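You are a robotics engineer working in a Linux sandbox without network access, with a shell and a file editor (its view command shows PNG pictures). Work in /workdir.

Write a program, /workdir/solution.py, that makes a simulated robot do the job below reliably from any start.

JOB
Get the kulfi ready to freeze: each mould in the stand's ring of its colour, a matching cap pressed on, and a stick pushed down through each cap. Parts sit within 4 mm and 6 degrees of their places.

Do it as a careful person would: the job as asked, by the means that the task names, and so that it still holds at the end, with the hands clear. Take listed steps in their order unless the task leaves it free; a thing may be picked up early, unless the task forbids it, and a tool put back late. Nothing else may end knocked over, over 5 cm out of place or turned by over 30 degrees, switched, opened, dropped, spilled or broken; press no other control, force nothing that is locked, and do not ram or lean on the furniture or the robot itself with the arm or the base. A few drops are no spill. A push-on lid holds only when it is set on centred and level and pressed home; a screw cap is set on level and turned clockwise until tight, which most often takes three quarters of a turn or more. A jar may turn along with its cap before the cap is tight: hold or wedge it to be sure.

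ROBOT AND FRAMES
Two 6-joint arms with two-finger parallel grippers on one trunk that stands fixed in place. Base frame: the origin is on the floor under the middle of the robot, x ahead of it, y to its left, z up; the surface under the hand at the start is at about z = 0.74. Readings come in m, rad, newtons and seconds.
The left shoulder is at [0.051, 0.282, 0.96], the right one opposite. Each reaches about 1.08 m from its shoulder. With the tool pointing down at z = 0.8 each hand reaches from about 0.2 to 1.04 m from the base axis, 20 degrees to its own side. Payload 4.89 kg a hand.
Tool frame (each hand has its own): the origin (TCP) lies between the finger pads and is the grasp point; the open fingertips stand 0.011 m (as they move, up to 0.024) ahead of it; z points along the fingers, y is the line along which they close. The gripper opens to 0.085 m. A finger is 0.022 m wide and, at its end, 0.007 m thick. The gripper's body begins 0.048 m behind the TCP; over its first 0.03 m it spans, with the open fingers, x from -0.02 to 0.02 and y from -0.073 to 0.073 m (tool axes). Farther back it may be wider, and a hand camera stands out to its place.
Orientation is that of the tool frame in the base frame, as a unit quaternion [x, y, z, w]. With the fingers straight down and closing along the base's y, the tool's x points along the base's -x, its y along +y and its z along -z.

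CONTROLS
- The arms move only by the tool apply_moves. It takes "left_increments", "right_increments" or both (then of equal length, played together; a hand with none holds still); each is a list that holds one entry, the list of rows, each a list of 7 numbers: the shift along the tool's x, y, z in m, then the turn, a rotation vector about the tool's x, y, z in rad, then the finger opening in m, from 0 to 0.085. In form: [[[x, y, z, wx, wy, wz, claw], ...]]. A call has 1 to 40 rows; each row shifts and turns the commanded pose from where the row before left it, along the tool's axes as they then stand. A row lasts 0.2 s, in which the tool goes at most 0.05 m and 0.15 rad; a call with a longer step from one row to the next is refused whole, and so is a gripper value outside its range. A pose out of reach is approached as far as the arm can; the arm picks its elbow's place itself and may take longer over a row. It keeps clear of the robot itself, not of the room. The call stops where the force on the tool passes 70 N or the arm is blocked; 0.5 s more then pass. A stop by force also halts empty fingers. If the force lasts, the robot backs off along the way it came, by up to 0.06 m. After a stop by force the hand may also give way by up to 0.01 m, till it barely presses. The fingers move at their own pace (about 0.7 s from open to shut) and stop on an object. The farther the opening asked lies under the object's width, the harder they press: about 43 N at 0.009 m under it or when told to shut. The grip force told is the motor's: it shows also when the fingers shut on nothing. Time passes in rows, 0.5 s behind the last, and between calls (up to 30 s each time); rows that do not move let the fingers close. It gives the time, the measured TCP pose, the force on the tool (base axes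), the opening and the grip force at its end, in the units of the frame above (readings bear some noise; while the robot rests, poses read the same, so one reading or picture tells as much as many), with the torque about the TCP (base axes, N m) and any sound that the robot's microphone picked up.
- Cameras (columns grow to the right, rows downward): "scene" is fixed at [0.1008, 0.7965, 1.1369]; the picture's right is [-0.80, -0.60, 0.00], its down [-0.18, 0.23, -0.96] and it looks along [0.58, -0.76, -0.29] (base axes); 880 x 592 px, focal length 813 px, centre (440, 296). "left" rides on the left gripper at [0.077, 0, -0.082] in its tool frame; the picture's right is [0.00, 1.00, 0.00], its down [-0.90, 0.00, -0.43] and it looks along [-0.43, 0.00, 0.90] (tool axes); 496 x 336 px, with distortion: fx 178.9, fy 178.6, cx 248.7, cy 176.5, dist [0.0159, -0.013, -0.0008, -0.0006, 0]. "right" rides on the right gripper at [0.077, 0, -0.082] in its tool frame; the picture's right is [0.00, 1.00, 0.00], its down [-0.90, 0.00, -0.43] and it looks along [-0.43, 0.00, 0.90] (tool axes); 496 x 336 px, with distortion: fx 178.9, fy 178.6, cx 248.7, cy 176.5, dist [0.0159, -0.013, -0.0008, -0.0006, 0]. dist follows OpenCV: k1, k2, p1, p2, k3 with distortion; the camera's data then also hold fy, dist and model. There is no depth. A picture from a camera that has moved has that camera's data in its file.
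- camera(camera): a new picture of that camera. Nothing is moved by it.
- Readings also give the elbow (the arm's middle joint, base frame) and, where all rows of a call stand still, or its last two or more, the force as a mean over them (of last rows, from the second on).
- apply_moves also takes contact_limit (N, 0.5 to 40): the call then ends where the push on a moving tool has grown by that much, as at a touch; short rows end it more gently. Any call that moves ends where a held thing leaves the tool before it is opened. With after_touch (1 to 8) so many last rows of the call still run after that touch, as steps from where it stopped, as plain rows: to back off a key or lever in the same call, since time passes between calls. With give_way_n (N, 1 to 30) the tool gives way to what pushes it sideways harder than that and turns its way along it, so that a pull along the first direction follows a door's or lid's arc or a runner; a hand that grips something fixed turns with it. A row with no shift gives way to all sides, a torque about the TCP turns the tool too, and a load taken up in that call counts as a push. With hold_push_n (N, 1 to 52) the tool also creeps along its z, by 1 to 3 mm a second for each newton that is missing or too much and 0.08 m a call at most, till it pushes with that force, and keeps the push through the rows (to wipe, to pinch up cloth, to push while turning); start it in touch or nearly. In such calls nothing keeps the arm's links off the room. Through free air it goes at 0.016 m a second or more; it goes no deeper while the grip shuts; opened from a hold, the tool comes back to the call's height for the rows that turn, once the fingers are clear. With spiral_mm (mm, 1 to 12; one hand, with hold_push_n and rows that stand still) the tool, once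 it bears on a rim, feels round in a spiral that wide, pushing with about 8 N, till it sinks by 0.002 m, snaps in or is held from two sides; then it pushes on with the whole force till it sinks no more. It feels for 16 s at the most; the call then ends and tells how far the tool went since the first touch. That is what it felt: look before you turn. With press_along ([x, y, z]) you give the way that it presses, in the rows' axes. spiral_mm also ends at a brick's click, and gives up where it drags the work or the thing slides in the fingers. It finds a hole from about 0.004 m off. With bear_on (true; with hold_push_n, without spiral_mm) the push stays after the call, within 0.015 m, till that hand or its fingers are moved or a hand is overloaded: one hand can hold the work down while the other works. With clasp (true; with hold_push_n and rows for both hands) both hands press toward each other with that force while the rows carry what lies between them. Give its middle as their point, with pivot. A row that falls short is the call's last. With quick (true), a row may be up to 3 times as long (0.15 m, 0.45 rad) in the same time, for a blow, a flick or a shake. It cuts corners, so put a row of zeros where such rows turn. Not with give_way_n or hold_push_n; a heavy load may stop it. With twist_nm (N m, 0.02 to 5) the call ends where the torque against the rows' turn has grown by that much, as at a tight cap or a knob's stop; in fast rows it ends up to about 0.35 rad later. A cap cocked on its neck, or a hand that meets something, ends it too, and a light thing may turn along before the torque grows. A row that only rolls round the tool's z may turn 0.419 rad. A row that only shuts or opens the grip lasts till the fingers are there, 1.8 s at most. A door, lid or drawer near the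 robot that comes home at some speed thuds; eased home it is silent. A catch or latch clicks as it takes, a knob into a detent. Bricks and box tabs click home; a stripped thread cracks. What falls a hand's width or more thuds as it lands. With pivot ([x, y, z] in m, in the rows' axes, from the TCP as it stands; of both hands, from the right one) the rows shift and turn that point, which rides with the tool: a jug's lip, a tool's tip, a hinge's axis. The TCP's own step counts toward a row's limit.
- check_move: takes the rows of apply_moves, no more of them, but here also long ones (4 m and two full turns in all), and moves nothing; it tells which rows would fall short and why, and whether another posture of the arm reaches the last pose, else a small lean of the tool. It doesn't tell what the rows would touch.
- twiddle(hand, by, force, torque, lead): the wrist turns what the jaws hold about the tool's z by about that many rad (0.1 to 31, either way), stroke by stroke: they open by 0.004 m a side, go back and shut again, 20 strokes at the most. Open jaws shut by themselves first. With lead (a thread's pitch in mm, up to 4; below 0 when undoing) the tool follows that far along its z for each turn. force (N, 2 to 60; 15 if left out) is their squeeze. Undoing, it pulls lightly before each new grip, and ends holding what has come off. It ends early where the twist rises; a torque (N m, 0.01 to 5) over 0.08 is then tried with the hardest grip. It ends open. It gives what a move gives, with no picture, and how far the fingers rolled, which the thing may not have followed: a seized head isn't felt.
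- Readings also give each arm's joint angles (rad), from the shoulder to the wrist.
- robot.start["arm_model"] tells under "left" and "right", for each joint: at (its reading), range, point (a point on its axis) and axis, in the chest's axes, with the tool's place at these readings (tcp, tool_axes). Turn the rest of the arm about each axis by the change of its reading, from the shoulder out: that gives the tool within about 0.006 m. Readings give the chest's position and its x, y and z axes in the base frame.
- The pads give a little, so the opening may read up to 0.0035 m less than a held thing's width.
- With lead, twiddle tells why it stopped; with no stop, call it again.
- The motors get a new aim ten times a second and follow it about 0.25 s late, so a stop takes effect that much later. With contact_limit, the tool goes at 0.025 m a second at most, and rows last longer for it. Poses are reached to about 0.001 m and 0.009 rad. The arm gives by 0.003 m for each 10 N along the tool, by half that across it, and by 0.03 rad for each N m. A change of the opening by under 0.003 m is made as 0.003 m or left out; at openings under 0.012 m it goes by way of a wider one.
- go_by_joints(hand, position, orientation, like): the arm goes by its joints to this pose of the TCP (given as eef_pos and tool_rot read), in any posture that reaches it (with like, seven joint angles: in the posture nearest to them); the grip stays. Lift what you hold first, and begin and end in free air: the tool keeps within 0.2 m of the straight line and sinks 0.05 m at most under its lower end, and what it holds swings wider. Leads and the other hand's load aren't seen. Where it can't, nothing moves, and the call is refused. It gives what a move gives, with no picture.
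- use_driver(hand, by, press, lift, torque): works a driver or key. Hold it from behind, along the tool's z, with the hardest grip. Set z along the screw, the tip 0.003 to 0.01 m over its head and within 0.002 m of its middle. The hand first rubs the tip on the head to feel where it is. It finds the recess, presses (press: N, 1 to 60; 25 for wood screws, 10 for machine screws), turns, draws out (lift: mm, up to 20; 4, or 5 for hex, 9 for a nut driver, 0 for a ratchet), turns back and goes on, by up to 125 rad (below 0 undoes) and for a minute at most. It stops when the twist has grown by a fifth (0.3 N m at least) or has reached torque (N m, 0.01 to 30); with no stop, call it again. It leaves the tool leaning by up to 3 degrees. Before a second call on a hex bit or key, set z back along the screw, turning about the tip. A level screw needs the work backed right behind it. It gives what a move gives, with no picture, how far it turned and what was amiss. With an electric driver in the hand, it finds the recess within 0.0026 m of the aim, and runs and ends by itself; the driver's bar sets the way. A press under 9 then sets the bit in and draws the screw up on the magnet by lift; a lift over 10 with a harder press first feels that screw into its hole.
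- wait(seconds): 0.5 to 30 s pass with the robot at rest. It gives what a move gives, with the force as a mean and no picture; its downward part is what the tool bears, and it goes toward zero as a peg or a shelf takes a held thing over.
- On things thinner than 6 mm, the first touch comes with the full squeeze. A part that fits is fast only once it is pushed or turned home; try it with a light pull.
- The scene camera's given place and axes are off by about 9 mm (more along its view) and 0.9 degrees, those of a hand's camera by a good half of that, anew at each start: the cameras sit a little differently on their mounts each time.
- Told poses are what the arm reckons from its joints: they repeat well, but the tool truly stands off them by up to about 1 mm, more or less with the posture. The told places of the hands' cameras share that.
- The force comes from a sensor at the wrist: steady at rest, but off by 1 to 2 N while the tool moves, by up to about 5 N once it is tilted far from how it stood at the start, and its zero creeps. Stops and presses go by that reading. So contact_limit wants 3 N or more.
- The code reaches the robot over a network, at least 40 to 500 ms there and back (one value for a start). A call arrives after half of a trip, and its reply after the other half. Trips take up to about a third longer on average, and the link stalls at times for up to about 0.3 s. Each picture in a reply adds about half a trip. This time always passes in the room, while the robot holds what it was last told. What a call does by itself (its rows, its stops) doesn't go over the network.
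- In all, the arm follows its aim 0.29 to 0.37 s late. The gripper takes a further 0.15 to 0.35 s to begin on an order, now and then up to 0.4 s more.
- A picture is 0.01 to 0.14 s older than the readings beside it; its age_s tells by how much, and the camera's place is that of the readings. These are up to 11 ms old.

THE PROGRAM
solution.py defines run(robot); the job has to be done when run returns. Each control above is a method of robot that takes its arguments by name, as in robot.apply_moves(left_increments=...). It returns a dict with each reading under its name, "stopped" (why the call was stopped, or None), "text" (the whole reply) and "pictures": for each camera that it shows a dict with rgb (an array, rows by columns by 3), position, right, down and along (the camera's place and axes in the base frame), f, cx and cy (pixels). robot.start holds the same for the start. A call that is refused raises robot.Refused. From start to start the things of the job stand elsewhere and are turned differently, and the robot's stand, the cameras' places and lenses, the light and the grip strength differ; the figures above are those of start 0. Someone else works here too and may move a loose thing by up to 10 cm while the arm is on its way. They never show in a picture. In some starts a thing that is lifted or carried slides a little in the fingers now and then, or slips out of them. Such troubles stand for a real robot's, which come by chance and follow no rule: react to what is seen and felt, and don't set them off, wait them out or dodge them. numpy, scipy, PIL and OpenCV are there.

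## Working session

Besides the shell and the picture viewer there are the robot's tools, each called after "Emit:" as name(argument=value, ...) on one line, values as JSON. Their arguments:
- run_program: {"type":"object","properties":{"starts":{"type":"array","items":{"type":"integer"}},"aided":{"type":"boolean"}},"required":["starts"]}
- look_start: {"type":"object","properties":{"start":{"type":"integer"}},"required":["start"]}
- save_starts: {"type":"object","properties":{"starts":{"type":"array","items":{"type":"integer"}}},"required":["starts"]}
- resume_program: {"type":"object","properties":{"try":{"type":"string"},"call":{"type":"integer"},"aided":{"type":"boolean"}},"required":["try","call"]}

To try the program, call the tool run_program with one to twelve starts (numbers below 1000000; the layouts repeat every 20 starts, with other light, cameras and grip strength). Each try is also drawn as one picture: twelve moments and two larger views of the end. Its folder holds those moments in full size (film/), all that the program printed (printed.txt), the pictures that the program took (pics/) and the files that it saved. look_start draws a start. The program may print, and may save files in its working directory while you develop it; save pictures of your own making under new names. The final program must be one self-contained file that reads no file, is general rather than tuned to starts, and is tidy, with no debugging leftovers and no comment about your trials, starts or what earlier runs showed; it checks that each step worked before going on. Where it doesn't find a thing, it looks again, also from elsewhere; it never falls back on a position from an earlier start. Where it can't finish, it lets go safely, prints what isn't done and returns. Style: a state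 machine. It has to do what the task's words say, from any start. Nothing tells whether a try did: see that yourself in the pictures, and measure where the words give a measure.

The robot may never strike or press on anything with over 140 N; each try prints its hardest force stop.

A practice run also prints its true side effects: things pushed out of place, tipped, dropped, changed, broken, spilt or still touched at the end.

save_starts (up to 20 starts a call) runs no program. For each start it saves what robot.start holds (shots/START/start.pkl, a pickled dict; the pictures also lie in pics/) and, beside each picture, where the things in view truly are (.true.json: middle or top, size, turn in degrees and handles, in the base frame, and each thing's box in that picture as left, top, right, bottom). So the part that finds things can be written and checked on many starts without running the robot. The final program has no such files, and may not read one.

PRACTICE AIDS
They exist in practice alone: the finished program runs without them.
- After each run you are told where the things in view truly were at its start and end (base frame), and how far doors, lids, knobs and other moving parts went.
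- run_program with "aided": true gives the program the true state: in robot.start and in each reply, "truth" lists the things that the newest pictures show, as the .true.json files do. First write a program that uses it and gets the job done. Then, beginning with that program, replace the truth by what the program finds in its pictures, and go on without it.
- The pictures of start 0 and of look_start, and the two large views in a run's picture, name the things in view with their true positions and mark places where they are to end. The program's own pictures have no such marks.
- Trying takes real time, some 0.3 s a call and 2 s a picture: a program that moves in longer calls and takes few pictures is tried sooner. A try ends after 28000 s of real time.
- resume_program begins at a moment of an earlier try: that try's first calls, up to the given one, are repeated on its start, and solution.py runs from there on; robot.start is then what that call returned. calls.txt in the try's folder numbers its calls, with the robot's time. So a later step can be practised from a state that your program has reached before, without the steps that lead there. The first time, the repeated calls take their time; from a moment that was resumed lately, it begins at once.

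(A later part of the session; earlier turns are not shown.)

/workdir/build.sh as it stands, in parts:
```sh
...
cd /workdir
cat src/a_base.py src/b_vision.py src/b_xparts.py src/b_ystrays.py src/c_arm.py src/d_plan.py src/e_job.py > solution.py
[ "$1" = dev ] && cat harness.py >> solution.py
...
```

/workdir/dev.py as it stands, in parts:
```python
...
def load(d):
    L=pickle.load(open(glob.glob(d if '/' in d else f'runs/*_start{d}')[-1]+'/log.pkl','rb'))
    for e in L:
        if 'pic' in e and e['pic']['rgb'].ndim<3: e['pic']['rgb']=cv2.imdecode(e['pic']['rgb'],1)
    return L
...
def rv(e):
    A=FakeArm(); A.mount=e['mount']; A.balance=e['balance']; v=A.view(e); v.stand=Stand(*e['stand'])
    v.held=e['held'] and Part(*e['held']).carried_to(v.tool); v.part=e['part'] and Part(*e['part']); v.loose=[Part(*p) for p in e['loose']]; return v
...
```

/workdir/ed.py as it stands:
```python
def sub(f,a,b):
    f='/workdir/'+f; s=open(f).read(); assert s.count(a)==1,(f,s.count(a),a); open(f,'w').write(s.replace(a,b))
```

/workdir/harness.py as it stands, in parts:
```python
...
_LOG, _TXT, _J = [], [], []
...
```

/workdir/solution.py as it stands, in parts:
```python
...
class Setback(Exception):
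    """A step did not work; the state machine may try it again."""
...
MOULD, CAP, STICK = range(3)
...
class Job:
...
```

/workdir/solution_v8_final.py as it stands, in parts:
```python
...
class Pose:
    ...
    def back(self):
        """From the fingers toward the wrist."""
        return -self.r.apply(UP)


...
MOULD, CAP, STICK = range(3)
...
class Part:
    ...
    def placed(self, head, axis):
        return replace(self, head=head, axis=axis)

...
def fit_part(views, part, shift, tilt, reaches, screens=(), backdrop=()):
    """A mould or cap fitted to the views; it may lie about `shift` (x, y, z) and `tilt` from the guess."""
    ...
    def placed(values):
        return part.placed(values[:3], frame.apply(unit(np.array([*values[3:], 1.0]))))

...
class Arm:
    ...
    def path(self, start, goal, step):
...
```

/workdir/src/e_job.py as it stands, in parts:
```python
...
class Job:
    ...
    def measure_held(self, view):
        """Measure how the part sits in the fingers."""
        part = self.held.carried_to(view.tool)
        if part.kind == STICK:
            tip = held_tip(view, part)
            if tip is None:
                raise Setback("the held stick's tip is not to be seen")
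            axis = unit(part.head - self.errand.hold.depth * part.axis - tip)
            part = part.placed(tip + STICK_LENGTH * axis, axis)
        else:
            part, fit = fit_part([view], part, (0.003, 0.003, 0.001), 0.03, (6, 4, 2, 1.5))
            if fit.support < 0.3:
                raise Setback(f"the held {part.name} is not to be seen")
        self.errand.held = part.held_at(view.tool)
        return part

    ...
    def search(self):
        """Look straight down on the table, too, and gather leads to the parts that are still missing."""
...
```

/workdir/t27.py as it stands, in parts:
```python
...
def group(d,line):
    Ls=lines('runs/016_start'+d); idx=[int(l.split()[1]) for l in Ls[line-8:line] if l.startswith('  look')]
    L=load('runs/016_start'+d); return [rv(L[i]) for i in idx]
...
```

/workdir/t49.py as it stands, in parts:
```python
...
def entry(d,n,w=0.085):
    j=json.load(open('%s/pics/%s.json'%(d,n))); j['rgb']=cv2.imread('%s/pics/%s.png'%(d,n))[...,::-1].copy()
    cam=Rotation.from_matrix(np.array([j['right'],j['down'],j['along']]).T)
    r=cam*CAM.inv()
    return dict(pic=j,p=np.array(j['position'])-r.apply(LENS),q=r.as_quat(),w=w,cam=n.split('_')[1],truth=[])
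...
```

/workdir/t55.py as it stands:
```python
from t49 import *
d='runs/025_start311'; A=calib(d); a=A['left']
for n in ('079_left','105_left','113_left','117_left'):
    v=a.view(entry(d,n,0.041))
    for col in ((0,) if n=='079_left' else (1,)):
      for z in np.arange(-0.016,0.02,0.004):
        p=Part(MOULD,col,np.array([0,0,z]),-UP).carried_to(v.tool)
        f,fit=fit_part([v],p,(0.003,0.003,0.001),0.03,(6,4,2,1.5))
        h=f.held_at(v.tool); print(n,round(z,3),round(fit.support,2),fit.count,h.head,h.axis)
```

```bash
cd /workdir; cat harness.py | head -60; ls runs | sed 's/_start.*//' | uniq -c; cat t50.py
```

```text
# ---- development harness
import pickle as _pk, time as _tm, traceback as _tb
np.set_printoptions(precision=4, suppress=True, linewidth=200)
_LOG, _TXT, _J = [], [], []
def _n(*a): _TXT.append(' '.join(('%.4g' % x) if isinstance(x, float) else str(x) for x in a))
def _mm(v): return '[' + ' '.join('%.1f' % (1000 * x) for x in np.ravel(v)) + ']'
def _look(self):
    r = self.robot.camera(camera=self.side); pic = dict(r['pictures'][self.side]); v = View(pic, self)
    pic['rgb'] = cv2.imencode('.png', np.asarray(pic['rgb']))[1]; j = _J[0]; e = j.errand
    pt = lambda p: p and (p.kind, p.colour, p.head, p.axis, p.fallen)
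    _LOG.append(dict(tag=_J[1], cam=self.side, pic=pic, truth=r.get('truth'), p=self.pose.p, q=self.pose.r.as_quat(), w=float(self.reading('grip_width')), t=self.reply['clock'],
        mount=self.mount, balance=self.balance, stand=(j.stand.centre, j.stand.angle, list(j.stand.stages)), part=e and pt(e.part), held=e and pt(e.held), ring=e and e.ring, loose=[pt(p) for p in j.scene.loose]))
    _J[2] = r.get('truth') or []
    _n('  look', len(_LOG) - 1, self.side, self.pose.p); return v
Arm.look = _look
def _err(p):
    T = [t for t in _J[2] if t['name'].endswith('kulfi ' + KINDS[p.kind])]
    if not T: return ''
    c = p.head - p.axis * (0.049, 0.0025, 0.0625)[p.kind]
    t = min(T, key=lambda t: np.linalg.norm(np.array(t['centre']) - c)); d = c - t['centre']
    return 'err ' + _mm(d) + ' ttilt %s' % t['tilt'] if np.linalg.norm(d) < 0.025 else ''
def _wrap(name, say, cls=None):
    f = getattr(cls, name) if cls else globals()[name]
    def g(*a, **k):
        r = f(*a, **k); s = say(r, *a)
        if s: _n('   ', name, *s)
        return r
    setattr(cls, name, g) if cls else globals().__setitem__(name, g)
_wrap('fit_part', lambda r, v, p, *a: _J[1] not in ('survey', 'search') and (len(v), r[0].name, 'sup %.2f/%d' % (r[1].support, r[1].count), r[0].head, 'd', _mm(r[0].head - p.head), 'tilt %.1f' % np.degrees(r[0].tilt), _err(r[0])))
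_wrap('fit_stand', lambda r, v, s, *a: _J[1] != 'calibrate' and ('sup %.2f/%d' % (r[1].support, r[1].count), r[0].centre, 'd', _mm(r[0].centre - s.centre), '%.1f' % np.degrees(r[0].angle - s.angle)))
_wrap('refine_stick', lambda r, v, s, *a: (len(v), '%.2f' % r[1], r[0].head, 'd', _mm(r[0].head - s.head), _err(r[0])))
_wrap('held_tip', lambda r, v, s: ('None',) if r is None else ('d', _mm(v.tool.r.inv().apply(r - s.foot))))
_wrap('solve_mount', lambda r, a, *_: (a.side, r and r.centre, _mm(a.mount)))
_wrap('find_discs', lambda r, v, k, *a: (KINDS[k], *[p.name[0] for p in r]))
_wrap('find_sticks', lambda r, *a: (len(r),))
_wrap('find_lodgers', lambda r, *a: [p.name for p in r])
_wrap('shaft_cover', lambda r, *a: ('%.2f' % r,))
_wrap('bore_shade', lambda r, *a: ('%.2f' % r,))
_ps = lambda p: '%s mid %s axis %s tilt %.0f%s %s' % (p.name, np.round(p.middle, 3), np.round(p.axis, 2), np.degrees(p.tilt), ' FALLEN' * p.fallen, _err(p))
_wrap('find', lambda r, *a: ['\n        %.2f %s' % (x, _ps(p)) for x, p in r[:5]], Hunt)
_wrap('enter', lambda r, s, p: (_ps(s.loose[-1]),), Scene)
_wrap('aim_at', lambda r, e, p, h: (_ps(p), 'back', e.goal.back), Errand)
_wrap('search', lambda r, j: ['TRUTH'] + ['%s %s %s;' % (t['name'].replace('kulfi ', ''), t['centre'], t.get('tilt')) for t in _alltruth(_LOG[-16:]) if t.get('tilt', 0) > 8], Job)
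def _alltruth(es):
    T = {}
    for e in es:
        for t in e['truth'] or []: T[t['name'], tuple(np.round(t['centre'], 2))] = t
    return T.values()
_wrap('feel', lambda r, a, g, l: (r, a.pose.p, 'left', _mm(a.pose.p - g.p), 'F', a.reading('contact_force')), Arm)
_wrap('spiral', lambda r, a, w: (a.pose.p, a.reading('contact_force'), a.reply['text'][-300:].replace('\n', '|')), Arm)
_wrap('grip', lambda r, a, o: (o, float(a.reading('grip_width')), float(a.reading('finger_force'))), Arm)
_wrap('trimmed', lambda r, a, g, p: (_mm(r.p - g.p),), Arm)
_wrap('measure_held', lambda r, j, v: (_mm(j.errand.held.head), _mm(j.errand.held.foot), 'w', v.gap, _err(r)), Job)
_wrap('choose', lambda r, j: j.errand and (j.errand.arm.side, _ps(j.errand.part), 'ring', j.errand.ring, 'lean', j.errand.hold.lean, 'depth', j.errand.hold.depth, 'shut', j.errand.hold.shut, 'RELAY' * j.errand.relay, 'back', j.errand.hold.pose(j.errand.part, j.errand.heading).back), Job)
_wrap('send', lambda r, a, p: (a.reply.get('heard') or (r and 'was asked' not in r) or np.linalg.norm(a.reading('contact_force')) > 12) and (a.reply.get('heard'), r, a.pose.p, a.reading('contact_force')), Arm)
_wrap('wall_tint', lambda r, *a: _J[1] not in ('survey', 'search') and ('%.2f' % r,))
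_send = Arm.send
def _send2(self, poses, **k):
      1 002
      1 003
      1 004
      1 005
      1 006
      1 007
      8 008
      3 009
      1 010
     10 011
      6 012
      6 013
      1 014
      6 015
      8 016
      6 017
      8 018
      8 019
      8 020
      7 021
     12 022
     12 023
      8 024
     12 025
from dev import *
import re
new=held_tip
src=open('src_v7/b_xparts.py').read(); g=dict(globals()); exec(src[src.index('def held_tip'):src.index('def steepest')],g); old=g['held_tip']
E=pickle.load(open('heldsticks.pkl','rb'))+pickle.load(open('heldsticks214.pkl','rb')); rows=[]; ims=[]
for e in E:
    if e['pic']['rgb'].ndim<3: e['pic']['rgb']=cv2.imdecode(e['pic']['rgb'],1)
    v=rv(e); x=v.project(v.held.foot); a,b=old(v,v.held),new(v,v.held)
    pa,pb=[np.full(2,np.nan) if t is None else v.project(t)-x for t in (a,b)]
    rows.append([*pa,*pb])
    if not(np.linalg.norm(pa-pb)<0.2 and np.linalg.norm(pb)<6):
        print(len(ims),e['id'],np.round(pa,1),np.round(pb,1),'back %.2f'%v.tool.back[2])
        ims.append(crop(v,v.held.foot,32,3,[(v.held.foot,(255,255,255))]+[(t,c) for t,c in ((a,(0,0,255)),(b,(0,255,0))) if t is not None]))
r=np.array(rows); print(len(r),np.nanpercentile(abs(r[:,2:]),[50,90,97],axis=0))
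ims+=[np.zeros_like(ims[0])]*(-len(ims)%7)
cv2.imwrite('/tmp/tips.png',np.vstack([np.hstack(ims[i:i+7]) for i in range(0,len(ims),7)]))
```

```bash
cd /workdir; cat > t56.py <<'E'
from dev import *
from multiprocessing import Pool
def one(d):
    try: L=pickle.load(open(d+'/log.pkl','rb'))
    except Exception as x: return []
    out=[]
    for i,e in enumerate(L):
        if e.get('tag')!='carry' or not e.get('held') or e['held'][0]!=MOULD or len(e['held'])<5: continue
        e['pic']['rgb']=cv2.imdecode(e['pic']['rgb'],1)
        v=rv(e); p=v.held
        T=[t for t in (e['truth'] or []) if t['name'].endswith('kulfi mould')]
        fits=[fit_part([v],p.placed(p.head-s*p.axis,p.axis),(0.003,0.003,0.001),0.03,(6,4,2,1.5)) for s in (0,0.005,0.01,0.015,0.02)]
        def err(q):
            if not T: return np.full(3,np.nan)
            c=q.head-0.049*q.axis; t=min(T,key=lambda t:np.linalg.norm(c-t['centre'])); return c-t['centre']
        out.append((d[5:],i,[f.support for _,f in fits],[err(q) for q,_ in fits],v.tool.back[2]))
    return out
D=[d for d in sorted(glob.glob('runs/0*')) if d[5:8]>='016' and os.path.exists(d+'/log.pkl')]
with Pool(4) as P: R=sum(P.map(one,D),[])
pickle.dump(R,open('/tmp/R56.pkl','wb'))
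print(len(D),len(R))
for d,i,s,er,b in R:
    k=int(np.argmax(s))
    if k and (abs(er[k]-er[0]).max()>0.002 or np.isnan(er[0][0])) or s[0]<0.4: print(d,i,np.round(s,2),np.round(er[0]*1000,1),np.round(er[k]*1000,1),round(b,2))
E
nproc; time python t56.py
```

```text
2
65 221
016_start60 183 [0.55 0.98 0.42 0.17 0.27] [-0.1 -0.5 -2.4] [-0.3 -2.7 -4.1] 1.0
016_start64 70 [0.64 0.76 0.25 0.2  0.26] [ 0.5 -1.  -3.1] [ 0.2 -3.1 -5. ] 1.0
016_start65 33 [0.58 0.77 0.36 0.23 0.29] [ 0.5  0.5 -0.7] [ 2.3 -0.5 -2.8] 1.0
016_start65 41 [0.56 0.85 0.21 0.21 0.15] [-0.5  0.5 -2.2] [-0.5 -1.9 -4. ] 1.0
016_start65 45 [0.66 0.95 0.2  0.21 0.24] [ 0.1 -0.4 -2.3] [ 0.1 -2.4 -3.9] 1.0
016_start66 25 [0.58 0.6  0.36 0.35 0.29] [ 0.1  0.2 -0.5] [ 2.1 -0.9 -3.3] 1.0
016_start66 48 [0.56 0.83 0.53 0.35 0.37] [-1.6 -1.   1.6] [ 0.3  0.7 -0.9] 1.0
016_start66 56 [0.68 0.72 0.24 0.24 0.33] [-0.1 -0.2 -1.7] [ 1.8 -2.2 -4.1] 1.0
016_start67 88 [0.5  0.98 0.62 0.24 0.23] [-1.4  0.7  3.8] [-0.1 -0.5 -1.5] 1.0
016_start67 92 [0.61 0.68 0.27 0.26 0.37] [-1.   0.1 -1.4] [ 1.8 -0.5 -3.9] 1.0
016_start71 64 [0.51 0.51 0.27 0.17 0.26] [ 5.5 -8.8 -3.5] [  6.3 -11.   -8.3] 1.0
016_start71 65 [0.26 0.51 0.27 0.15 0.19] [ 5.7 -8.8 -4.3] [  6.8 -11.1  -8.7] 1.0
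016_start71 66 [0.45 0.49 0.25 0.13 0.29] [ 5.6 -9.2 -4.7] [  6.5 -10.9  -9.1] 1.0
016_start71 67 [0.44 0.45 0.25 0.27 0.18] [ 6.1 -9.5 -4.6] [  7.  -11.2  -9. ] 1.0
016_start71 68 [0.31 0.48 0.2  0.19 0.22] [ 5.6 -9.6 -5.7] [  7.  -12.4  -9.9] 1.0
019_start88 29 [0.69 0.83 0.39 0.33 0.21] [-0.8 -0.6 -1.5] [ 0.8 -0.9 -3.6] 1.0
019_start88 37 [0.49 0.9  0.4  0.28 0.21] [ 0.  -0.2 -1.6] [ 0.1 -2.1 -3.9] 1.0
019_start90 25 [0.35 0.72 0.57 0.25 0.2 ] [-3.3  0.3  4. ] [-0.4 -0.  -0.7] 1.0
019_start93 25 [0.34 0.76 0.76 0.35 0.21] [-1.   1.7  3.1] [ 0.7  0.7 -1.9] 1.0
019_start94 52 [0.67 0.82 0.18 0.19 0.18] [ 0.4 -0.5 -2.3] [ 0.4 -2.7 -4. ] 1.0
019_start95 25 [0.5  0.77 0.43 0.29 0.26] [-0.9  1.   2.6] [ 0.6  0.1 -1.5] 1.0
019_start95 29 [0.63 0.73 0.27 0.29 0.12] [-0.1  0.  -0.2] [ 2.4 -1.3 -2.7] 1.0
022_start123 29 [0.74 0.77 0.31 0.24 0.34] [-0.4  0.4 -2. ] [ 1.1 -1.  -4.2] 1.0
022_start125 33 [0.61 0.84 0.5  0.29 0.29] [-0.7  0.   1.8] [ 0.8 -0.1 -1.8] 1.0
022_start125 41 [0.74 0.88 0.45 0.35 0.35] [-0.  -0.3 -1.5] [-0.6 -2.1 -3.8] 1.0
022_start125 56 [0.66 0.85 0.48 0.33 0.29] [ 0.2 -0.3 -1.6] [-0.4 -2.1 -3.9] 1.0
022_start126 29 [0.65 0.66 0.26 0.2  0.12] [-0.2 -0.3 -1.7] [ 2.3 -1.3 -3.7] 1.0
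022_start127 25 [0.6  0.67 0.33 0.27 0.22] [-0.7 -0.1 -1.3] [ 2.8 -1.2 -4.5] 1.0
022_start127 29 [0.57 0.62 0.33 0.23 0.19] [-0.1 -0.4 -1. ] [ 2.7 -1.4 -3.8] 1.0
022_start127 33 [0.59 0.71 0.4  0.33 0.29] [ 0.3  0.6 -2.1] [ 2.1 -1.7 -4.7] 1.0
022_start127 37 [0.7  0.82 0.38 0.27 0.25] [ 1.  -0.3 -2.1] [ 2.6 -2.2 -4.5] 1.0
022_start131 25 [0.71 0.83 0.41 0.33 0.33] [ 0.1  0.8 -0.9] [ 1.6  0.1 -3. ] 1.0
022_start131 33 [0.61 0.83 0.32 0.26 0.27] [-0.  -0.  -0.9] [ 1.3 -1.8 -3.2] 1.0
022_start131 41 [0.6  0.76 0.4  0.38 0.16] [ 0.3  0.4 -1.3] [ 2.2 -0.3 -4. ] 1.0
022_start131 45 [0.5  0.83 0.3  0.26 0.3 ] [-0.2 -0.2 -1.1] [ 1.3 -1.4 -3.6] 1.0
024_start134 41 [0.78 0.82 0.24 0.23 0.28] [ 0.   0.3 -1.6] [-0.1 -2.  -3.5] 1.0
024_start154 36 [0.59 0.76 0.71 0.3  0.28] [-0.4  0.4  4.3] [ 1.  -0.4 -1.3] 1.0
024_start154 59 [0.66 0.78 0.37 0.27 0.2 ] [-0.1 -0.7 -1.1] [ 1.2 -1.7 -3.6] 1.0
024_start214 45 [0.77 0.85 0.36 0.31 0.38] [ 0.3 -0.7 -1. ] [-0.4 -2.9 -3.3] 1.0
024_start218 25 [0.7  0.82 0.4  0.12 0.19] [ 0.3 -0.1 -1.1] [ 1.6 -0.9 -3.2] 1.0
024_start218 29 [0.68 0.72 0.42 0.35 0.23] [ 0.3  0.6 -1.1] [ 2.  -0.1 -3.4] 1.0
024_start223 25 [0.54 0.57 0.29 0.24 0.14] [-1.1  0.4 -0.9] [ 1.3 -0.9 -3.3] 1.0
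024_start223 33 [0.52 0.72 0.3  0.29 0.3 ] [-0.5  0.1 -1.3] [ 1.7 -1.1 -3.4] 1.0
024_start54 37 [0.62 0.64 0.29 0.2  0.37] [ 0.2  0.1 -0.4] [ 2.2 -1.1 -3.2] 1.0
024_start54 45 [0.75 0.9  0.33 0.26 0.27] [-0.4 -0.3 -1.4] [-0.4 -2.6 -3.6] 1.0
real	0m15.409s
user	0m21.357s
sys	0m2.500s
```

```bash
cd /workdir; sed -i 's/for s in (0,0.005,0.01,0.015,0.02)/for s in (0,0.009,0.014,0.019)/; s/k=int(np.argmax(s))/k=int(np.argmax(np.array(s)-[0,0.15,0.15,0.15]))/; s/if k and (abs.*or s\[0\]<0.4:/if k or s[0]<0.45:/' t56.py; python t56.py
```

```text
65 221
016_start67 88 [0.5  0.81 0.26 0.31] [-1.4  0.7  3.8] [ 0.8 -1.4 -2.8] 1.0
016_start71 65 [0.26 0.32 0.14 0.24] [ 5.7 -8.8 -4.3] [ 5.7 -8.8 -4.3] 1.0
016_start71 67 [0.44 0.3  0.27 0.25] [ 6.1 -9.5 -4.6] [ 6.1 -9.5 -4.6] 1.0
016_start71 68 [0.31 0.27 0.28 0.21] [ 5.6 -9.6 -5.7] [ 5.6 -9.6 -5.7] 1.0
019_start90 25 [0.35 0.6  0.27 0.24] [-3.3  0.3  4. ] [ 1.7 -0.5 -2.9] 1.0
019_start93 25 [0.34 0.87 0.36 0.25] [-1.   1.7  3.1] [ 1.8 -0.1 -3.3] 1.0
024_start154 36 [0.59 0.82 0.34 0.39] [-0.4  0.4  4.3] [ 2.1 -1.1 -3.1] 1.0
```

```bash
cd /workdir; cat > p2.py <<'E'
from ed import sub
f='src/e_job.py'
sub(f,'''        """Measure how the part sits in the fingers."""''','''        """Measure how the part sits in the fingers; a mould may have slid some way down."""''')
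sub(f,'''            part, fit = fit_part([view], part, (0.003, 0.003, 0.001), 0.03, (6, 4, 2, 1.5))
            if fit.support < 0.3:
''','''            slides = (0.0, 0.008, 0.013, 0.018) if part.kind == MOULD else (0.0,)
            guesses = [part.placed(part.head - slide * part.axis, part.axis) for slide in slides]
            fits = [fit_part([view], guess, (0.003, 0.003, 0.001), 0.03, (6, 4, 2, 1.5)) for guess in guesses]
            part, fit = max(fits, key=lambda entry: entry[1].support + 0.18 * (entry is fits[0]))
            if fit.support < 0.3:
''')
E
python p2.py; sed -i 's/(0,0.009,0.014,0.019)/(0,0.008,0.013,0.018)/; s/0,0.15,0.15,0.15/0,0.18,0.18,0.18/' t56.py; python t56.py; sed -i 's/np.arange(-0.016,0.02,0.004)/np.array((0,0.008,0.013,0.018))+0.001/' t55.py; python t55.py; ./build.sh dev; wc -l solution.py
```

```text
65 221
016_start60 183 [0.55 0.85 0.27 0.22] [-0.1 -0.5 -2.4] [-0.5 -3.6 -5. ] 1.0
016_start67 88 [0.5  0.93 0.33 0.31] [-1.4  0.7  3.8] [ 0.6 -1.1 -2.4] 1.0
016_start71 65 [0.26 0.38 0.12 0.22] [ 5.7 -8.8 -4.3] [ 5.7 -8.8 -4.3] 1.0
016_start71 67 [0.44 0.35 0.27 0.27] [ 6.1 -9.5 -4.6] [ 6.1 -9.5 -4.6] 1.0
016_start71 68 [0.31 0.22 0.11 0.21] [ 5.6 -9.6 -5.7] [ 5.6 -9.6 -5.7] 1.0
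019_start90 25 [0.35 0.71 0.28 0.21] [-3.3  0.3  4. ] [ 0.9 -0.4 -2.2] 1.0
019_start93 25 [0.34 0.89 0.43 0.31] [-1.   1.7  3.1] [ 1.5  0.2 -2.9] 1.0
019_start95 25 [0.5  0.7  0.36 0.23] [-0.9  1.   2.6] [ 1.8 -0.7 -3. ] 1.0
024_start154 36 [0.59 0.8  0.36 0.36] [-0.4  0.4  4.3] [ 1.8 -0.8 -2.7] 1.0
079_left 0.001 0.7 37 [-0.0025  0.0002  0.0015] [ 0.0021  0.0017 -1.    ]
079_left 0.009 0.36 39 [-0.005   0.0004  0.0087] [ 0.007  -0.0009 -1.    ]
079_left 0.014 0.27 41 [-0.006   0.0005  0.0137] [ 0.0107 -0.0018 -0.9999]
079_left 0.019 0.0 50 [-0.0025  0.0015  0.019 ] [ 0.0063  0.0009 -1.    ]
105_left 0.001 0.81 36 [-0.0023  0.0001  0.0005] [ 0.0036  0.0004 -1.    ]
105_left 0.009 0.39 38 [-0.0052  0.0005  0.0087] [ 0.0067 -0.0016 -1.    ]
105_left 0.014 0.31 45 [-0.004   0.0001  0.0146] [ 0.0079 -0.0039 -1.    ]
105_left 0.019 0.14 58 [-0.0013  0.0027  0.019 ] [ 0.0031 -0.0056 -1.    ]
113_left 0.001 0.34 44 [ 0.0028 -0.0011  0.0012] [-0.002   0.0045 -1.    ]
113_left 0.009 0.36 47 [ 0.0001 -0.0002  0.0092] [ 0.004   0.0015 -1.    ]
113_left 0.014 0.73 49 [-0.0014  0.0002  0.0148] [ 0.0077  0.0011 -1.    ]
113_left 0.019 0.73 49 [-0.0027  0.      0.0179] [-0.0002 -0.0078 -1.    ]
117_left 0.001 0.34 44 [ 0.0028 -0.001   0.0012] [-0.0025  0.0042 -1.    ]
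117_left 0.009 0.39 46 [ 0.0001 -0.0001  0.0092] [ 0.0038  0.0008 -1.    ]
117_left 0.014 0.76 49 [-0.0014  0.0002  0.0149] [ 0.0087  0.0016 -1.    ]
117_left 0.019 0.78 49 [-0.0027  0.0001  0.0179] [ 0.     -0.0076 -1.    ]
2120 solution.py
2120 solution.py
```

```bash
cd /workdir; sed -i 's/slides = (0.0, 0.008, 0.013, 0.018)/slides = (0.0, 0.01, 0.015, 0.02)/; s/entry\[1\].support + 0.18 \*/entry[1].support + 0.15 */' src/e_job.py; ./build.sh dev; cat build.sh; sed -n 60,200p harness.py; cat st.sh
```

```text
2120 solution.py
#!/bin/sh
# build.sh dev|final
cd /workdir
cat src/a_base.py src/b_vision.py src/b_xparts.py src/b_ystrays.py src/c_arm.py src/d_plan.py src/e_job.py > solution.py
[ "$1" = dev ] && cat harness.py >> solution.py
python3 -c "import ast;ast.parse(open('solution.py').read())" && wc -l solution.py
def _send2(self, poses, **k):
    a = self.aim
    try: return _send(self, poses, **k)
    except Setback:
        _n('    SLIP from', a.p, 'at', self.pose.p, 'to', poses[-1].p, self.reply.get('heard'), self.reply['clock']); print('slip at', np.round(self.pose.p, 3)); raise
Arm.send = _send2
def _state(name):
    f = getattr(Job, name)
    def g(self):
        _J[1] = name; _n(name.upper(), 't', max(a.reply['clock'] for a in self.arms), 'call', _C[0])
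        try: return f(self)
        except Exception as e: _n('!!', repr(e)); raise
    setattr(Job, name, g)
for _s in State:
    if _s is not State.DONE: _state(_s.name.lower())
_C = [0]
class _Rob:
    def __init__(s, r): s._r = r
    def __getattr__(s, n):
        x = getattr(s._r, n)
        if n in ('apply_moves', 'camera', 'wait', 'go_by_joints'): _C[0] += 1
        return x
def run(robot):
    import resource
    j = Job(_Rob(robot)); _J[:] = [j, '', []]; t0 = _tm.time(); c0 = _tm.process_time()
    try: j.run()
    except Exception: print(_tb.format_exc()[-900:])
    _n('stages', j.stand.stages, dict(j.setbacks)); _n('real', _tm.time() - t0, 'cpu', _tm.process_time() - c0, 'MB', resource.getrusage(0).ru_maxrss // 1024)
    open('log.txt', 'w').write('\n'.join(_TXT) + '\n'); _pk.dump(_LOG, open('log.pkl', 'wb'))
_wrap('best_nudge', lambda r, *a: r and (r.arm.side, _ps(r.part), 'way', np.round(r.shift, 3), 'start', np.round(r.start.p, 3), 'back', np.round(r.start.back, 2)), Planner)
#!/bin/sh
r=$1; shift
for s in "$@"; do echo == $s; python3 story.py runs/${r}_start$s | grep -v "  enter$" | grep -v "study> 0.[0-4]" | sed 's/ FALLEN//; s/ back .*//; s/ shut [0-9.]*//; s/ axis \[[^]]*\]//; s/!! Setback/!/' | awk '{k=$0; sub(/^[0-9]+ c[0-9]+ /,"",k); if (!(k in S) || $3!="TRUTH") print; S[k]=1}' | cut -c1-130; done
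```

Emit:
run_program(starts=[305,312,311], aided=true)

```text
start 305: the program ran to its end; ended at 1252 s after 614 calls; force stops 0; side effects: none; picture: runs/026_start305/film.png
truly, at the start (base frame, m): round kulfi stand middle [0.688, 0.147, 0.79], turned -87.0 degrees; green kulfi mould middle [0.634, 0.465, 0.795], turned -86.0 degrees; kulfi stick middle [0.79, -0.05, 0.81], turned -90.0 degrees; orange kulfi mould middle [0.725, 0.397, 0.795], turned -86.0 degrees; kulfi stick middle [0.79, -0.086, 0.81], turned -90.0 degrees; pink kulfi mould middle [0.646, 0.315, 0.795], turned -86.0 degrees; kulfi stick middle [0.79, -0.122, 0.81], turned -90.0 degrees; green kulfi mould middle [0.64, 0.39, 0.795], turned -86.0 degrees; kulfi stick middle [0.79, -0.158, 0.81], turned -90.0 degrees; orange kulfi mould middle [0.73, 0.322, 0.795], turned -86.0 degrees; kulfi stick middle [0.79, -0.194, 0.81], turned -90.0 degrees; pink kulfi mould middle [0.719, 0.471, 0.795], turned -86.0 degrees; kulfi stick middle [0.79, -0.23, 0.81], turned -90.0 degrees; green kulfi cap middle [0.837, -0.173, 0.755], turned 82.0 degrees; orange kulfi cap middle [0.718, -0.007, 0.755], turned 5.0 degrees; pink kulfi cap middle [0.792, 0.0, 0.754], turned 89.0 degrees
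truly, at the end (base frame, m): round kulfi stand middle [0.683, 0.145, 0.79], turned -93.0 degrees; green kulfi mould middle [0.679, 0.082, 0.795], turned -110.0 degrees; kulfi stick middle [0.686, 0.205, 0.838], turned -72.0 degrees; orange kulfi mould middle [0.735, 0.111, 0.795], turned -99.0 degrees; kulfi stick middle [0.629, 0.178, 0.838], turned -129.0 degrees; pink kulfi mould middle [0.739, 0.172, 0.795], turned -73.0 degrees; kulfi stick middle [0.735, 0.11, 0.838], turned -59.0 degrees; green kulfi mould middle [0.686, 0.205, 0.795], turned -84.0 degrees; kulfi stick middle [0.627, 0.115, 0.838], turned -127.0 degrees; orange kulfi mould middle [0.63, 0.179, 0.795], turned -180.0 degrees; kulfi stick middle [0.738, 0.171, 0.838], turned -36.0 degrees; pink kulfi mould middle [0.628, 0.116, 0.795], turned -140.0 degrees; kulfi stick middle [0.678, 0.081, 0.839], turned -131.0 degrees; green kulfi cap middle [0.679, 0.082, 0.844], turned -137.0 degrees; orange kulfi cap middle [0.735, 0.111, 0.844], turned -94.0 degrees; pink kulfi cap middle [0.739, 0.172, 0.844], turned -174.0 degrees
slip at [0.634 0.465 0.899]
grasp: the part slipped out of the left hand
examine: the orange cap does not stand where it was seen
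push_stick: the stick missed the hole in the cap
push_stick: the stick missed the hole in the cap
Done: six moulds seated, capped and given sticks.

start 312: the program ran to its end; ended at 1224 s after 593 calls; force stops 0; side effects: none; picture: runs/026_start312/film.png
truly, at the start (base frame, m): round kulfi stand middle [0.725, 0.187, 0.79], turned -91.0 degrees; green kulfi mould middle [0.692, 0.51, 0.795], turned -90.0 degrees; kulfi stick middle [0.845, -0.005, 0.81], turned -91.0 degrees; orange kulfi mould middle [0.777, 0.435, 0.795], turned -90.0 degrees; kulfi stick middle [0.844, -0.041, 0.81], turned -91.0 degrees; pink kulfi mould middle [0.692, 0.36, 0.795], turned -90.0 degrees; kulfi stick middle [0.844, -0.077, 0.81], turned -91.0 degrees; green kulfi mould middle [0.692, 0.435, 0.795], turned -90.0 degrees; kulfi stick middle [0.843, -0.113, 0.81], turned -91.0 degrees; orange kulfi mould middle [0.777, 0.36, 0.795], turned -90.0 degrees; kulfi stick middle [0.843, -0.148, 0.81], turned -91.0 degrees; pink kulfi mould middle [0.777, 0.51, 0.795], turned -90.0 degrees; kulfi stick middle [0.842, -0.184, 0.81], turned -91.0 degrees; green kulfi cap middle [0.624, -0.195, 0.755], turned 113.0 degrees; orange kulfi cap middle [0.796, -0.02, 0.758], turned 156.0 degrees; pink kulfi cap middle [0.664, -0.058, 0.758], turned 174.0 degrees
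truly, at the end (base frame, m): round kulfi stand middle [0.726, 0.187, 0.79], turned -91.0 degrees; green kulfi mould middle [0.725, 0.124, 0.795], turned -165.0 degrees; kulfi stick middle [0.727, 0.25, 0.838], turned -23.0 degrees; orange kulfi mould middle [0.673, 0.218, 0.795], turned -64.0 degrees; kulfi stick middle [0.78, 0.155, 0.838], turned -51.0 degrees; pink kulfi mould middle [0.671, 0.156, 0.795], turned -137.0 degrees; kulfi stick middle [0.78, 0.217, 0.838], turned -30.0 degrees; green kulfi mould middle [0.727, 0.25, 0.795], turned -31.0 degrees; kulfi stick middle [0.673, 0.218, 0.838], turned -30.0 degrees; orange kulfi mould middle [0.781, 0.155, 0.795], turned -45.0 degrees; kulfi stick middle [0.67, 0.156, 0.838], turned -111.0 degrees; pink kulfi mould middle [0.779, 0.218, 0.795], turned -144.0 degrees; kulfi stick middle [0.724, 0.123, 0.838], turned -53.0 degrees; green kulfi cap middle [0.727, 0.25, 0.844], turned 117.0 degrees; orange kulfi cap middle [0.781, 0.155, 0.844], turned -133.0 degrees; pink kulfi cap middle [0.779, 0.218, 0.844], turned -167.0 degrees
slip at [0.692 0.36  0.904]
grasp: the part slipped out of the left hand
push_stick: the stick missed the hole in the cap
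Done: six moulds seated, capped and given sticks.

start 311: the program ran to its end; ended at 1181 s after 532 calls; force stops 0; side effects: none; picture: runs/026_start311/film.png
truly, at the start (base frame, m): round kulfi stand middle [0.715, 0.308, 0.79], turned -92.0 degrees; green kulfi mould middle [0.694, 0.615, 0.795], turned -88.0 degrees; kulfi stick middle [0.84, 0.1, 0.81], turned -90.0 degrees; orange kulfi mould middle [0.783, 0.544, 0.795], turned -88.0 degrees; kulfi stick middle [0.84, 0.064, 0.81], turned -90.0 degrees; pink kulfi mould middle [0.701, 0.465, 0.795], turned -88.0 degrees; kulfi stick middle [0.84, 0.028, 0.81], turned -90.0 degrees; green kulfi mould middle [0.698, 0.54, 0.795], turned -88.0 degrees; kulfi stick middle [0.84, -0.008, 0.81], turned -90.0 degrees; orange kulfi mould middle [0.786, 0.469, 0.795], turned -88.0 degrees; kulfi stick middle [0.84, -0.044, 0.81], turned -90.0 degrees; pink kulfi mould middle [0.779, 0.619, 0.795], turned -88.0 degrees; kulfi stick middle [0.84, -0.08, 0.81], turned -90.0 degrees; green kulfi cap middle [0.664, -0.081, 0.758], turned 102.0 degrees; orange kulfi cap middle [0.762, 0.125, 0.758], turned 26.0 degrees; pink kulfi cap middle [0.677, 0.01, 0.758], turned 90.0 degrees
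truly, at the end (base frame, m): round kulfi stand middle [0.717, 0.307, 0.79], turned -93.0 degrees; green kulfi mould middle [0.719, 0.37, 0.795], turned -124.0 degrees; kulfi stick middle [0.718, 0.37, 0.838], turned -27.0 degrees; orange kulfi mould middle [0.665, 0.34, 0.795], turned -139.0 degrees; kulfi stick middle [0.661, 0.28, 0.838], turned -34.0 degrees; pink kulfi mould middle [0.661, 0.28, 0.795], turned -124.0 degrees; kulfi stick middle [0.769, 0.275, 0.838], turned -45.0 degrees; green kulfi mould middle [0.713, 0.246, 0.795], turned 171.0 degrees; kulfi stick middle [0.773, 0.336, 0.838], turned -23.0 degrees; orange kulfi mould middle [0.769, 0.275, 0.795], turned -46.0 degrees; kulfi stick middle [0.713, 0.246, 0.838], turned -44.0 degrees; pink kulfi mould middle [0.773, 0.336, 0.795], turned -156.0 degrees; kulfi stick middle [0.664, 0.34, 0.838], turned -65.0 degrees; green kulfi cap middle [0.719, 0.37, 0.844], turned 141.0 degrees; orange kulfi cap middle [0.769, 0.275, 0.844], turned 63.0 degrees; pink kulfi cap middle [0.773, 0.336, 0.844], turned 109.0 degrees
push_stick: the stick missed the hole in the cap
Done: six moulds seated, capped and given sticks.
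```

```bash
cd /workdir; head -c 300 solution.py; wc -l solution.py; for s in 305 312 311; do echo == $s; grep -n "missed the hole" -B16 runs/026_start$s/log.txt | grep -E "measure_held|held_tip|fit_part|feel|PUSH|!!" | cut -c1-190; done
```

```text
"""Kulfi set: moulds into their rings, caps pressed on, sticks pushed through the caps."""
from collections import Counter
from dataclasses import dataclass, field, replace
from enum import Enum, auto
from itertools import product
from typing import NamedTuple

import cv2
import numpy as np
from sci2120 solution.py
== 305
538-    feel False [ 0.7894 -0.2303  0.893 ] left [-0.1 -0.0 -0.1] F [-0.2  0.3  0.3]
539-    feel False [ 0.7894 -0.2303  0.893 ] left [-0.1 -0.0 -0.1] F [-0.2  0.3  0.3]
541-    feel False [ 0.7889 -0.2309  0.8626] left [-0.7 -0.7 -0.5] F [-0.4 -0.2  0.4]
546-    held_tip d [5.0 -0.2 0.0]
547-    measure_held [-1.4 0.0 -10.4] [4.1 -0.2 114.5] w 0.0059 err [-2.6 -1.7 15.9] ttilt 1
548-    fit_part 1 green cap sup 0.76/49 [0.6787 0.0827 0.8467] d [0.0 -0.2 -0.0] tilt 0.4 err [-1.3 0.7 0.2] ttilt 0
550-PUSH_STICK t 928.1 call 464
551-    feel True [0.6782 0.0824 0.984 ] left [0.2 0.3 7.0] F [-0.6  0.3  1.1]
552-    feel True [0.6693 0.0941 0.9765] left [0.8 0.4 8.5] F [0.2 0.2 0.8]
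553:!! Setback('the stick missed the hole in the cap')
669-    feel False [ 0.7858 -0.0506  0.8633] left [-1.5 0.0 0.3] F [-0.6  0.3 -0.1]
674-    held_tip d [-0.4 0.2 0.1]
675-    measure_held [-3.5 -0.0 -9.3] [19.6 0.2 113.5] w 0.0059 err [-0.1 -0.2 -0.5] ttilt 0
676-    fit_part 1 green cap sup 0.70/53 [0.6848 0.2054 0.8468] d [-0.7 -0.9 -0.0] tilt 0.3 
678-PUSH_STICK t 1130 call 554
679-    feel False [0.6836 0.2043 0.979 ] left [0.0 0.1 1.2] F [-0.8  0.5 -0.2]
681-    feel False [0.6843 0.205  0.9727] left [-0.0 0.3 0.9] F [-0.3  0.2 -0.7]
682-    feel True [0.6846 0.2051 0.9668] left [0.3 0.4 87.0] F [-0.5  0.6 -0.3]
683-    feel True [0.6736 0.2153 0.9614] left [-0.1 0.0 10.6] F [-0.8  0.1  0.4]
684:!! Setback('the stick missed the hole in the cap')
== 312
539-    feel False [ 0.8453 -0.0026  0.8922] left [0.4 0.2 -0.1] F [-1.6 -0.5  0.6]
540-    feel False [ 0.8453 -0.0026  0.8922] left [0.4 0.2 -0.1] F [-1.6 -0.5  0.6]
542-    feel False [ 0.8454 -0.0027  0.8621] left [0.9 0.3 -0.2] F [-1.7 -0.3  0.6]
547-    held_tip d [7.0 -0.8 -3.0]
548-    measure_held [-6.7 0.1 -8.3] [50.2 -0.8 103.0] w 0.0059 err [-3.1 0.6 13.4] ttilt 0
549-    fit_part 1 green cap sup 0.85/54 [0.7265 0.2486 0.8462] d [0.2 -0.2 -0.0] tilt 0.3 err [-0.5 -0.4 -0.3] ttilt 0
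551-PUSH_STICK t 899.7 call 448
552-    feel True [0.7246 0.2491 0.9814] left [0.2 0.0 4.9] F [ 0.2 -1.   1.8]
553-    feel True [0.7283 0.2636 0.9738] left [0.2 -0.0 8.3] F [ 0.7 -1.3  1.9]
554:!! Setback('the stick missed the hole in the cap')
== 311
600-    feel False [ 0.8405 -0.0422  0.8622] left [0.8 0.5 -0.4] F [ 0.5 -0.1  1.3]
605-    held_tip d [-0.8 0.0 0.3]
606-    measure_held [-5.5 -0.0 -9.4] [41.6 0.0 106.4] w 0.0059 err [0.3 0.0 -0.1] ttilt 0
607-    fit_part 1 green cap sup 0.79/53 [0.7134 0.2459 0.8465] d [-1.3 0.8 -0.0] tilt 0.3 
609-PUSH_STICK t 1067 call 480
610-    feel False [0.7124 0.2469 0.9761] left [0.5 0.6 -0.5] F [ 0.2 -0.3  0.9]
612-    feel False [0.7113 0.2463 0.9694] left [-0.7 1.0 -1.2] F [-1.3 -0.4  1.5]
613-    feel True [0.7116 0.2459 0.966 ] left [-0.4 0.6 87.4] F [ 0.5 -0.1  1.4]
614-    feel True [0.7154 0.2603 0.9604] left [-0.4 0.5 10.4] F [-0.2  0.4  2. ]
615:!! Setback('the stick missed the hole in the cap')
```

```bash
cd /workdir; cat t52.py; cat mkexp.sh; diff src_v8/e_job.py src/e_job.py
```

```text
import sys,re
for s in sys.argv[2:]:
    L=open('runs/%s_start%s/log.txt'%(sys.argv[1],s)).read().split('\n'); print('==',s)
    for i,l in enumerate(L):
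        if 'missed the hole' in l and l.startswith('!!'):
            a=max(j for j in range(i) if L[j].startswith('CARRY')); b=next(j for j in range(i,len(L)) if L[j].startswith(('CHECK','!!')) and j>i)
            for m in L[a:b]:
                if re.search('held_tip|measure_held|fit_part|feel|!!|trimmed',m): print(m[:150])
            print()
#!/bin/sh
# mkexp.sh "(pm,pc,ps)" "extra python"
./build.sh dev >/dev/null; python3 - "$1" "$2" <<'F'
import sys
open('solution.py','a').write(open('exp_drop.py').read().replace('__P__',sys.argv[1]).replace('__X__',sys.argv[2].replace('\\n','\n')))
import ast; ast.parse(open('solution.py').read())
F
87a88,90
>     def hopeless(self, kind, k):
>         return self.setbacks[kind, k] >= self.SETBACKS_PER_STEP
> 
147,149c150,151
<             found = self.sight_stand(view)
<             steady = found and apart(found.rings(), self.stand.rings()).max() < 0.006
<             found = found or self.sight_stand(self.look_from(arm, pose.shifted(0.12 * UP)))
---
>             higher = arm.viewpoint(self.stand.centre, pose.r, pose.p[2] + 0.12)
>             found = self.sight_stand(view) or self.sight_stand(self.look_from(arm, higher))
151a154
>             steady = apart(found.rings(), self.stand.rings()).max() < 0.006
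171c174
<         for turn in (0.5, -0.6):
---
>         for turn in (-0.6, 0.5) if self.setbacks[kind, k] % 2 else (0.5, -0.6):
208c211
<         """Measure how the part sits in the fingers."""
---
>         """Measure how the part sits in the fingers; a mould may have slid some way down."""
217c220,223
<             part, fit = fit_part([view], part, (0.003, 0.003, 0.001), 0.03, (6, 4, 2, 1.5))
---
>             slides = (0.0, 0.01, 0.015, 0.02) if part.kind == MOULD else (0.0,)
>             guesses = [part.placed(part.head - slide * part.axis, part.axis) for slide in slides]
>             fits = [fit_part([view], guess, (0.003, 0.003, 0.001), 0.03, (6, 4, 2, 1.5)) for guess in guesses]
>             part, fit = max(fits, key=lambda entry: entry[1].support + 0.15 * (entry is fits[0]))
289c295,297
<                 return State.CHECK if self.errand and self.errand.tries else State.SURVEY
---
>                 errand = self.errand
>                 unchecked = errand and errand.tries and not self.hopeless(errand.part.kind, errand.ring)
>                 return State.CHECK if unchecked else State.SURVEY
360c368
<         self.abandoned |= {k for k in self.waiting() if self.setbacks[self.kind, k] >= self.SETBACKS_PER_STEP}
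---
>         self.abandoned |= {k for k in self.waiting() if self.hopeless(self.kind, k)}
378c386
<             return State.LOCATE
---
>             return State.INSPECT if self.kind == STICK and self.in_vain == 1 else State.LOCATE
511d518
<         errand.tries = 0
573c580
<         """Look at each finished ring once more; one that shows no stick is taken up again."""
---
>         """Count the sticks in the caps anew; a ring that shows none is taken up again."""
576c583,585
<             if stage == FINISHED and not self.sight_seated(arm, STICK, k):
---
>             if stage >= CAPPED and self.sight_seated(arm, STICK, k):
>                 self.stand.stages[k] = FINISHED
>             elif stage == FINISHED:
579c588
<         return State.PARK if self.kind == FINISHED else State.SURVEY
---
>         return State.PARK if self.kind == FINISHED else State.LOCATE
```

```bash
cd /workdir; cat > t57.py <<'E'
import glob,re,numpy as np
S={}
for f in sorted(glob.glob('runs/0*/log.txt')):
    if f[5:8]<'018': continue
    st=None
    for l in open(f):
        m=re.match(r'([A-Z_]+) t ',l)
        if m: st=m.group(1); continue
        m=re.search(r'fit_stand sup ([\d.]+)/(\d+)',l)
        if m and st in('CHECK','INSPECT','CARRY'): S.setdefault((st,'stand sup'),[]).append((float(m.group(1)),f)); S.setdefault((st,'stand count'),[]).append((float(m.group(2)),f))
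        m=re.search(r'fit_part \d+ \w+ (\w+) sup ([\d.]+)/(\d+)',l)
        if m and st in('CHECK','EXAMINE'): S.setdefault((st,m.group(1)),[]).append((float(m.group(2)),f))
        m=re.search(r'(shaft_cover|wall_tint) ([\d.]+)',l)
        if m and st in('CHECK','INSPECT'): S.setdefault((st,m.group(1)),[]).append((float(m.group(2)),f))
for k,v in sorted(S.items()):
    a=np.array([x for x,_ in v]); print(k,len(a),np.round(np.percentile(a,[0,0.5,2,10,25,50]),2))
    if k[0]=='CHECK' and k[1] in('cap','shaft_cover','wall_tint'): print('   ',np.histogram(a,np.arange(0,1.11,0.1))[0], [(x,f[5:-8]) for x,f in v if 0.35<x<0.7][:14])
E
python t57.py
```

```text
('CARRY', 'stand count') 569 [137.   149.36 162.36 181.   192.   205.  ]
('CARRY', 'stand sup') 569 [0.65 0.69 0.74 0.79 0.86 0.89]
('CHECK', 'cap') 200 [0.12 0.14 0.16 0.71 0.81 0.86]
    [  0   9   6   0   0   1   4  22 101  56   1] [(0.66, '019_start89'), (0.59, '019_start93'), (0.65, '022_start121'), (0.67, '022_start128'), (0.62, '024_start213')]
('CHECK', 'shaft_cover') 199 [0. 0. 0. 1. 1. 1.]
    [ 12   0   0   0   0   2   0   1   0   0 184] [(0.6, '018_start82'), (0.54, '018_start82')]
('CHECK', 'stand count') 619 [ 83.    84.27 107.36 126.8  152.   173.  ]
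('CHECK', 'stand sup') 619 [0.11 0.14 0.68 0.77 0.81 0.84]
('CHECK', 'wall_tint') 194 [0.11 0.12 0.13 0.93 0.98 1.  ]
    [  0  10   0   0   0   0   0   0   3  54 127] []
('EXAMINE', 'cap') 468 [0.   0.15 0.61 0.79 0.85 0.9 ]
('EXAMINE', 'mould') 424 [0.38 0.43 0.47 0.52 0.58 0.66]
('INSPECT', 'shaft_cover') 184 [1. 1. 1. 1. 1. 1.]
('INSPECT', 'stand count') 184 [119.   120.83 126.   137.9  156.75 168.  ]
('INSPECT', 'stand sup') 184 [0.61 0.68 0.76 0.79 0.82 0.88]
```

```bash
cd /workdir; ./build.sh dev; cat >> solution.py <<'E'
_F = Counter()
_ss = Job.sight_seated
def _ss2(self, arm, kind, k):
    if _J[1] == 'check':
        _F[kind] += 1
        if _F[kind] in (1, 2): raise Setback('injected: check hindered')
        if kind == STICK and _F[kind] == 5: print('injected: blind'); return None
    return _ss(self, arm, kind, k)
Job.sight_seated = _ss2
E
```

```text
2120 solution.py
```

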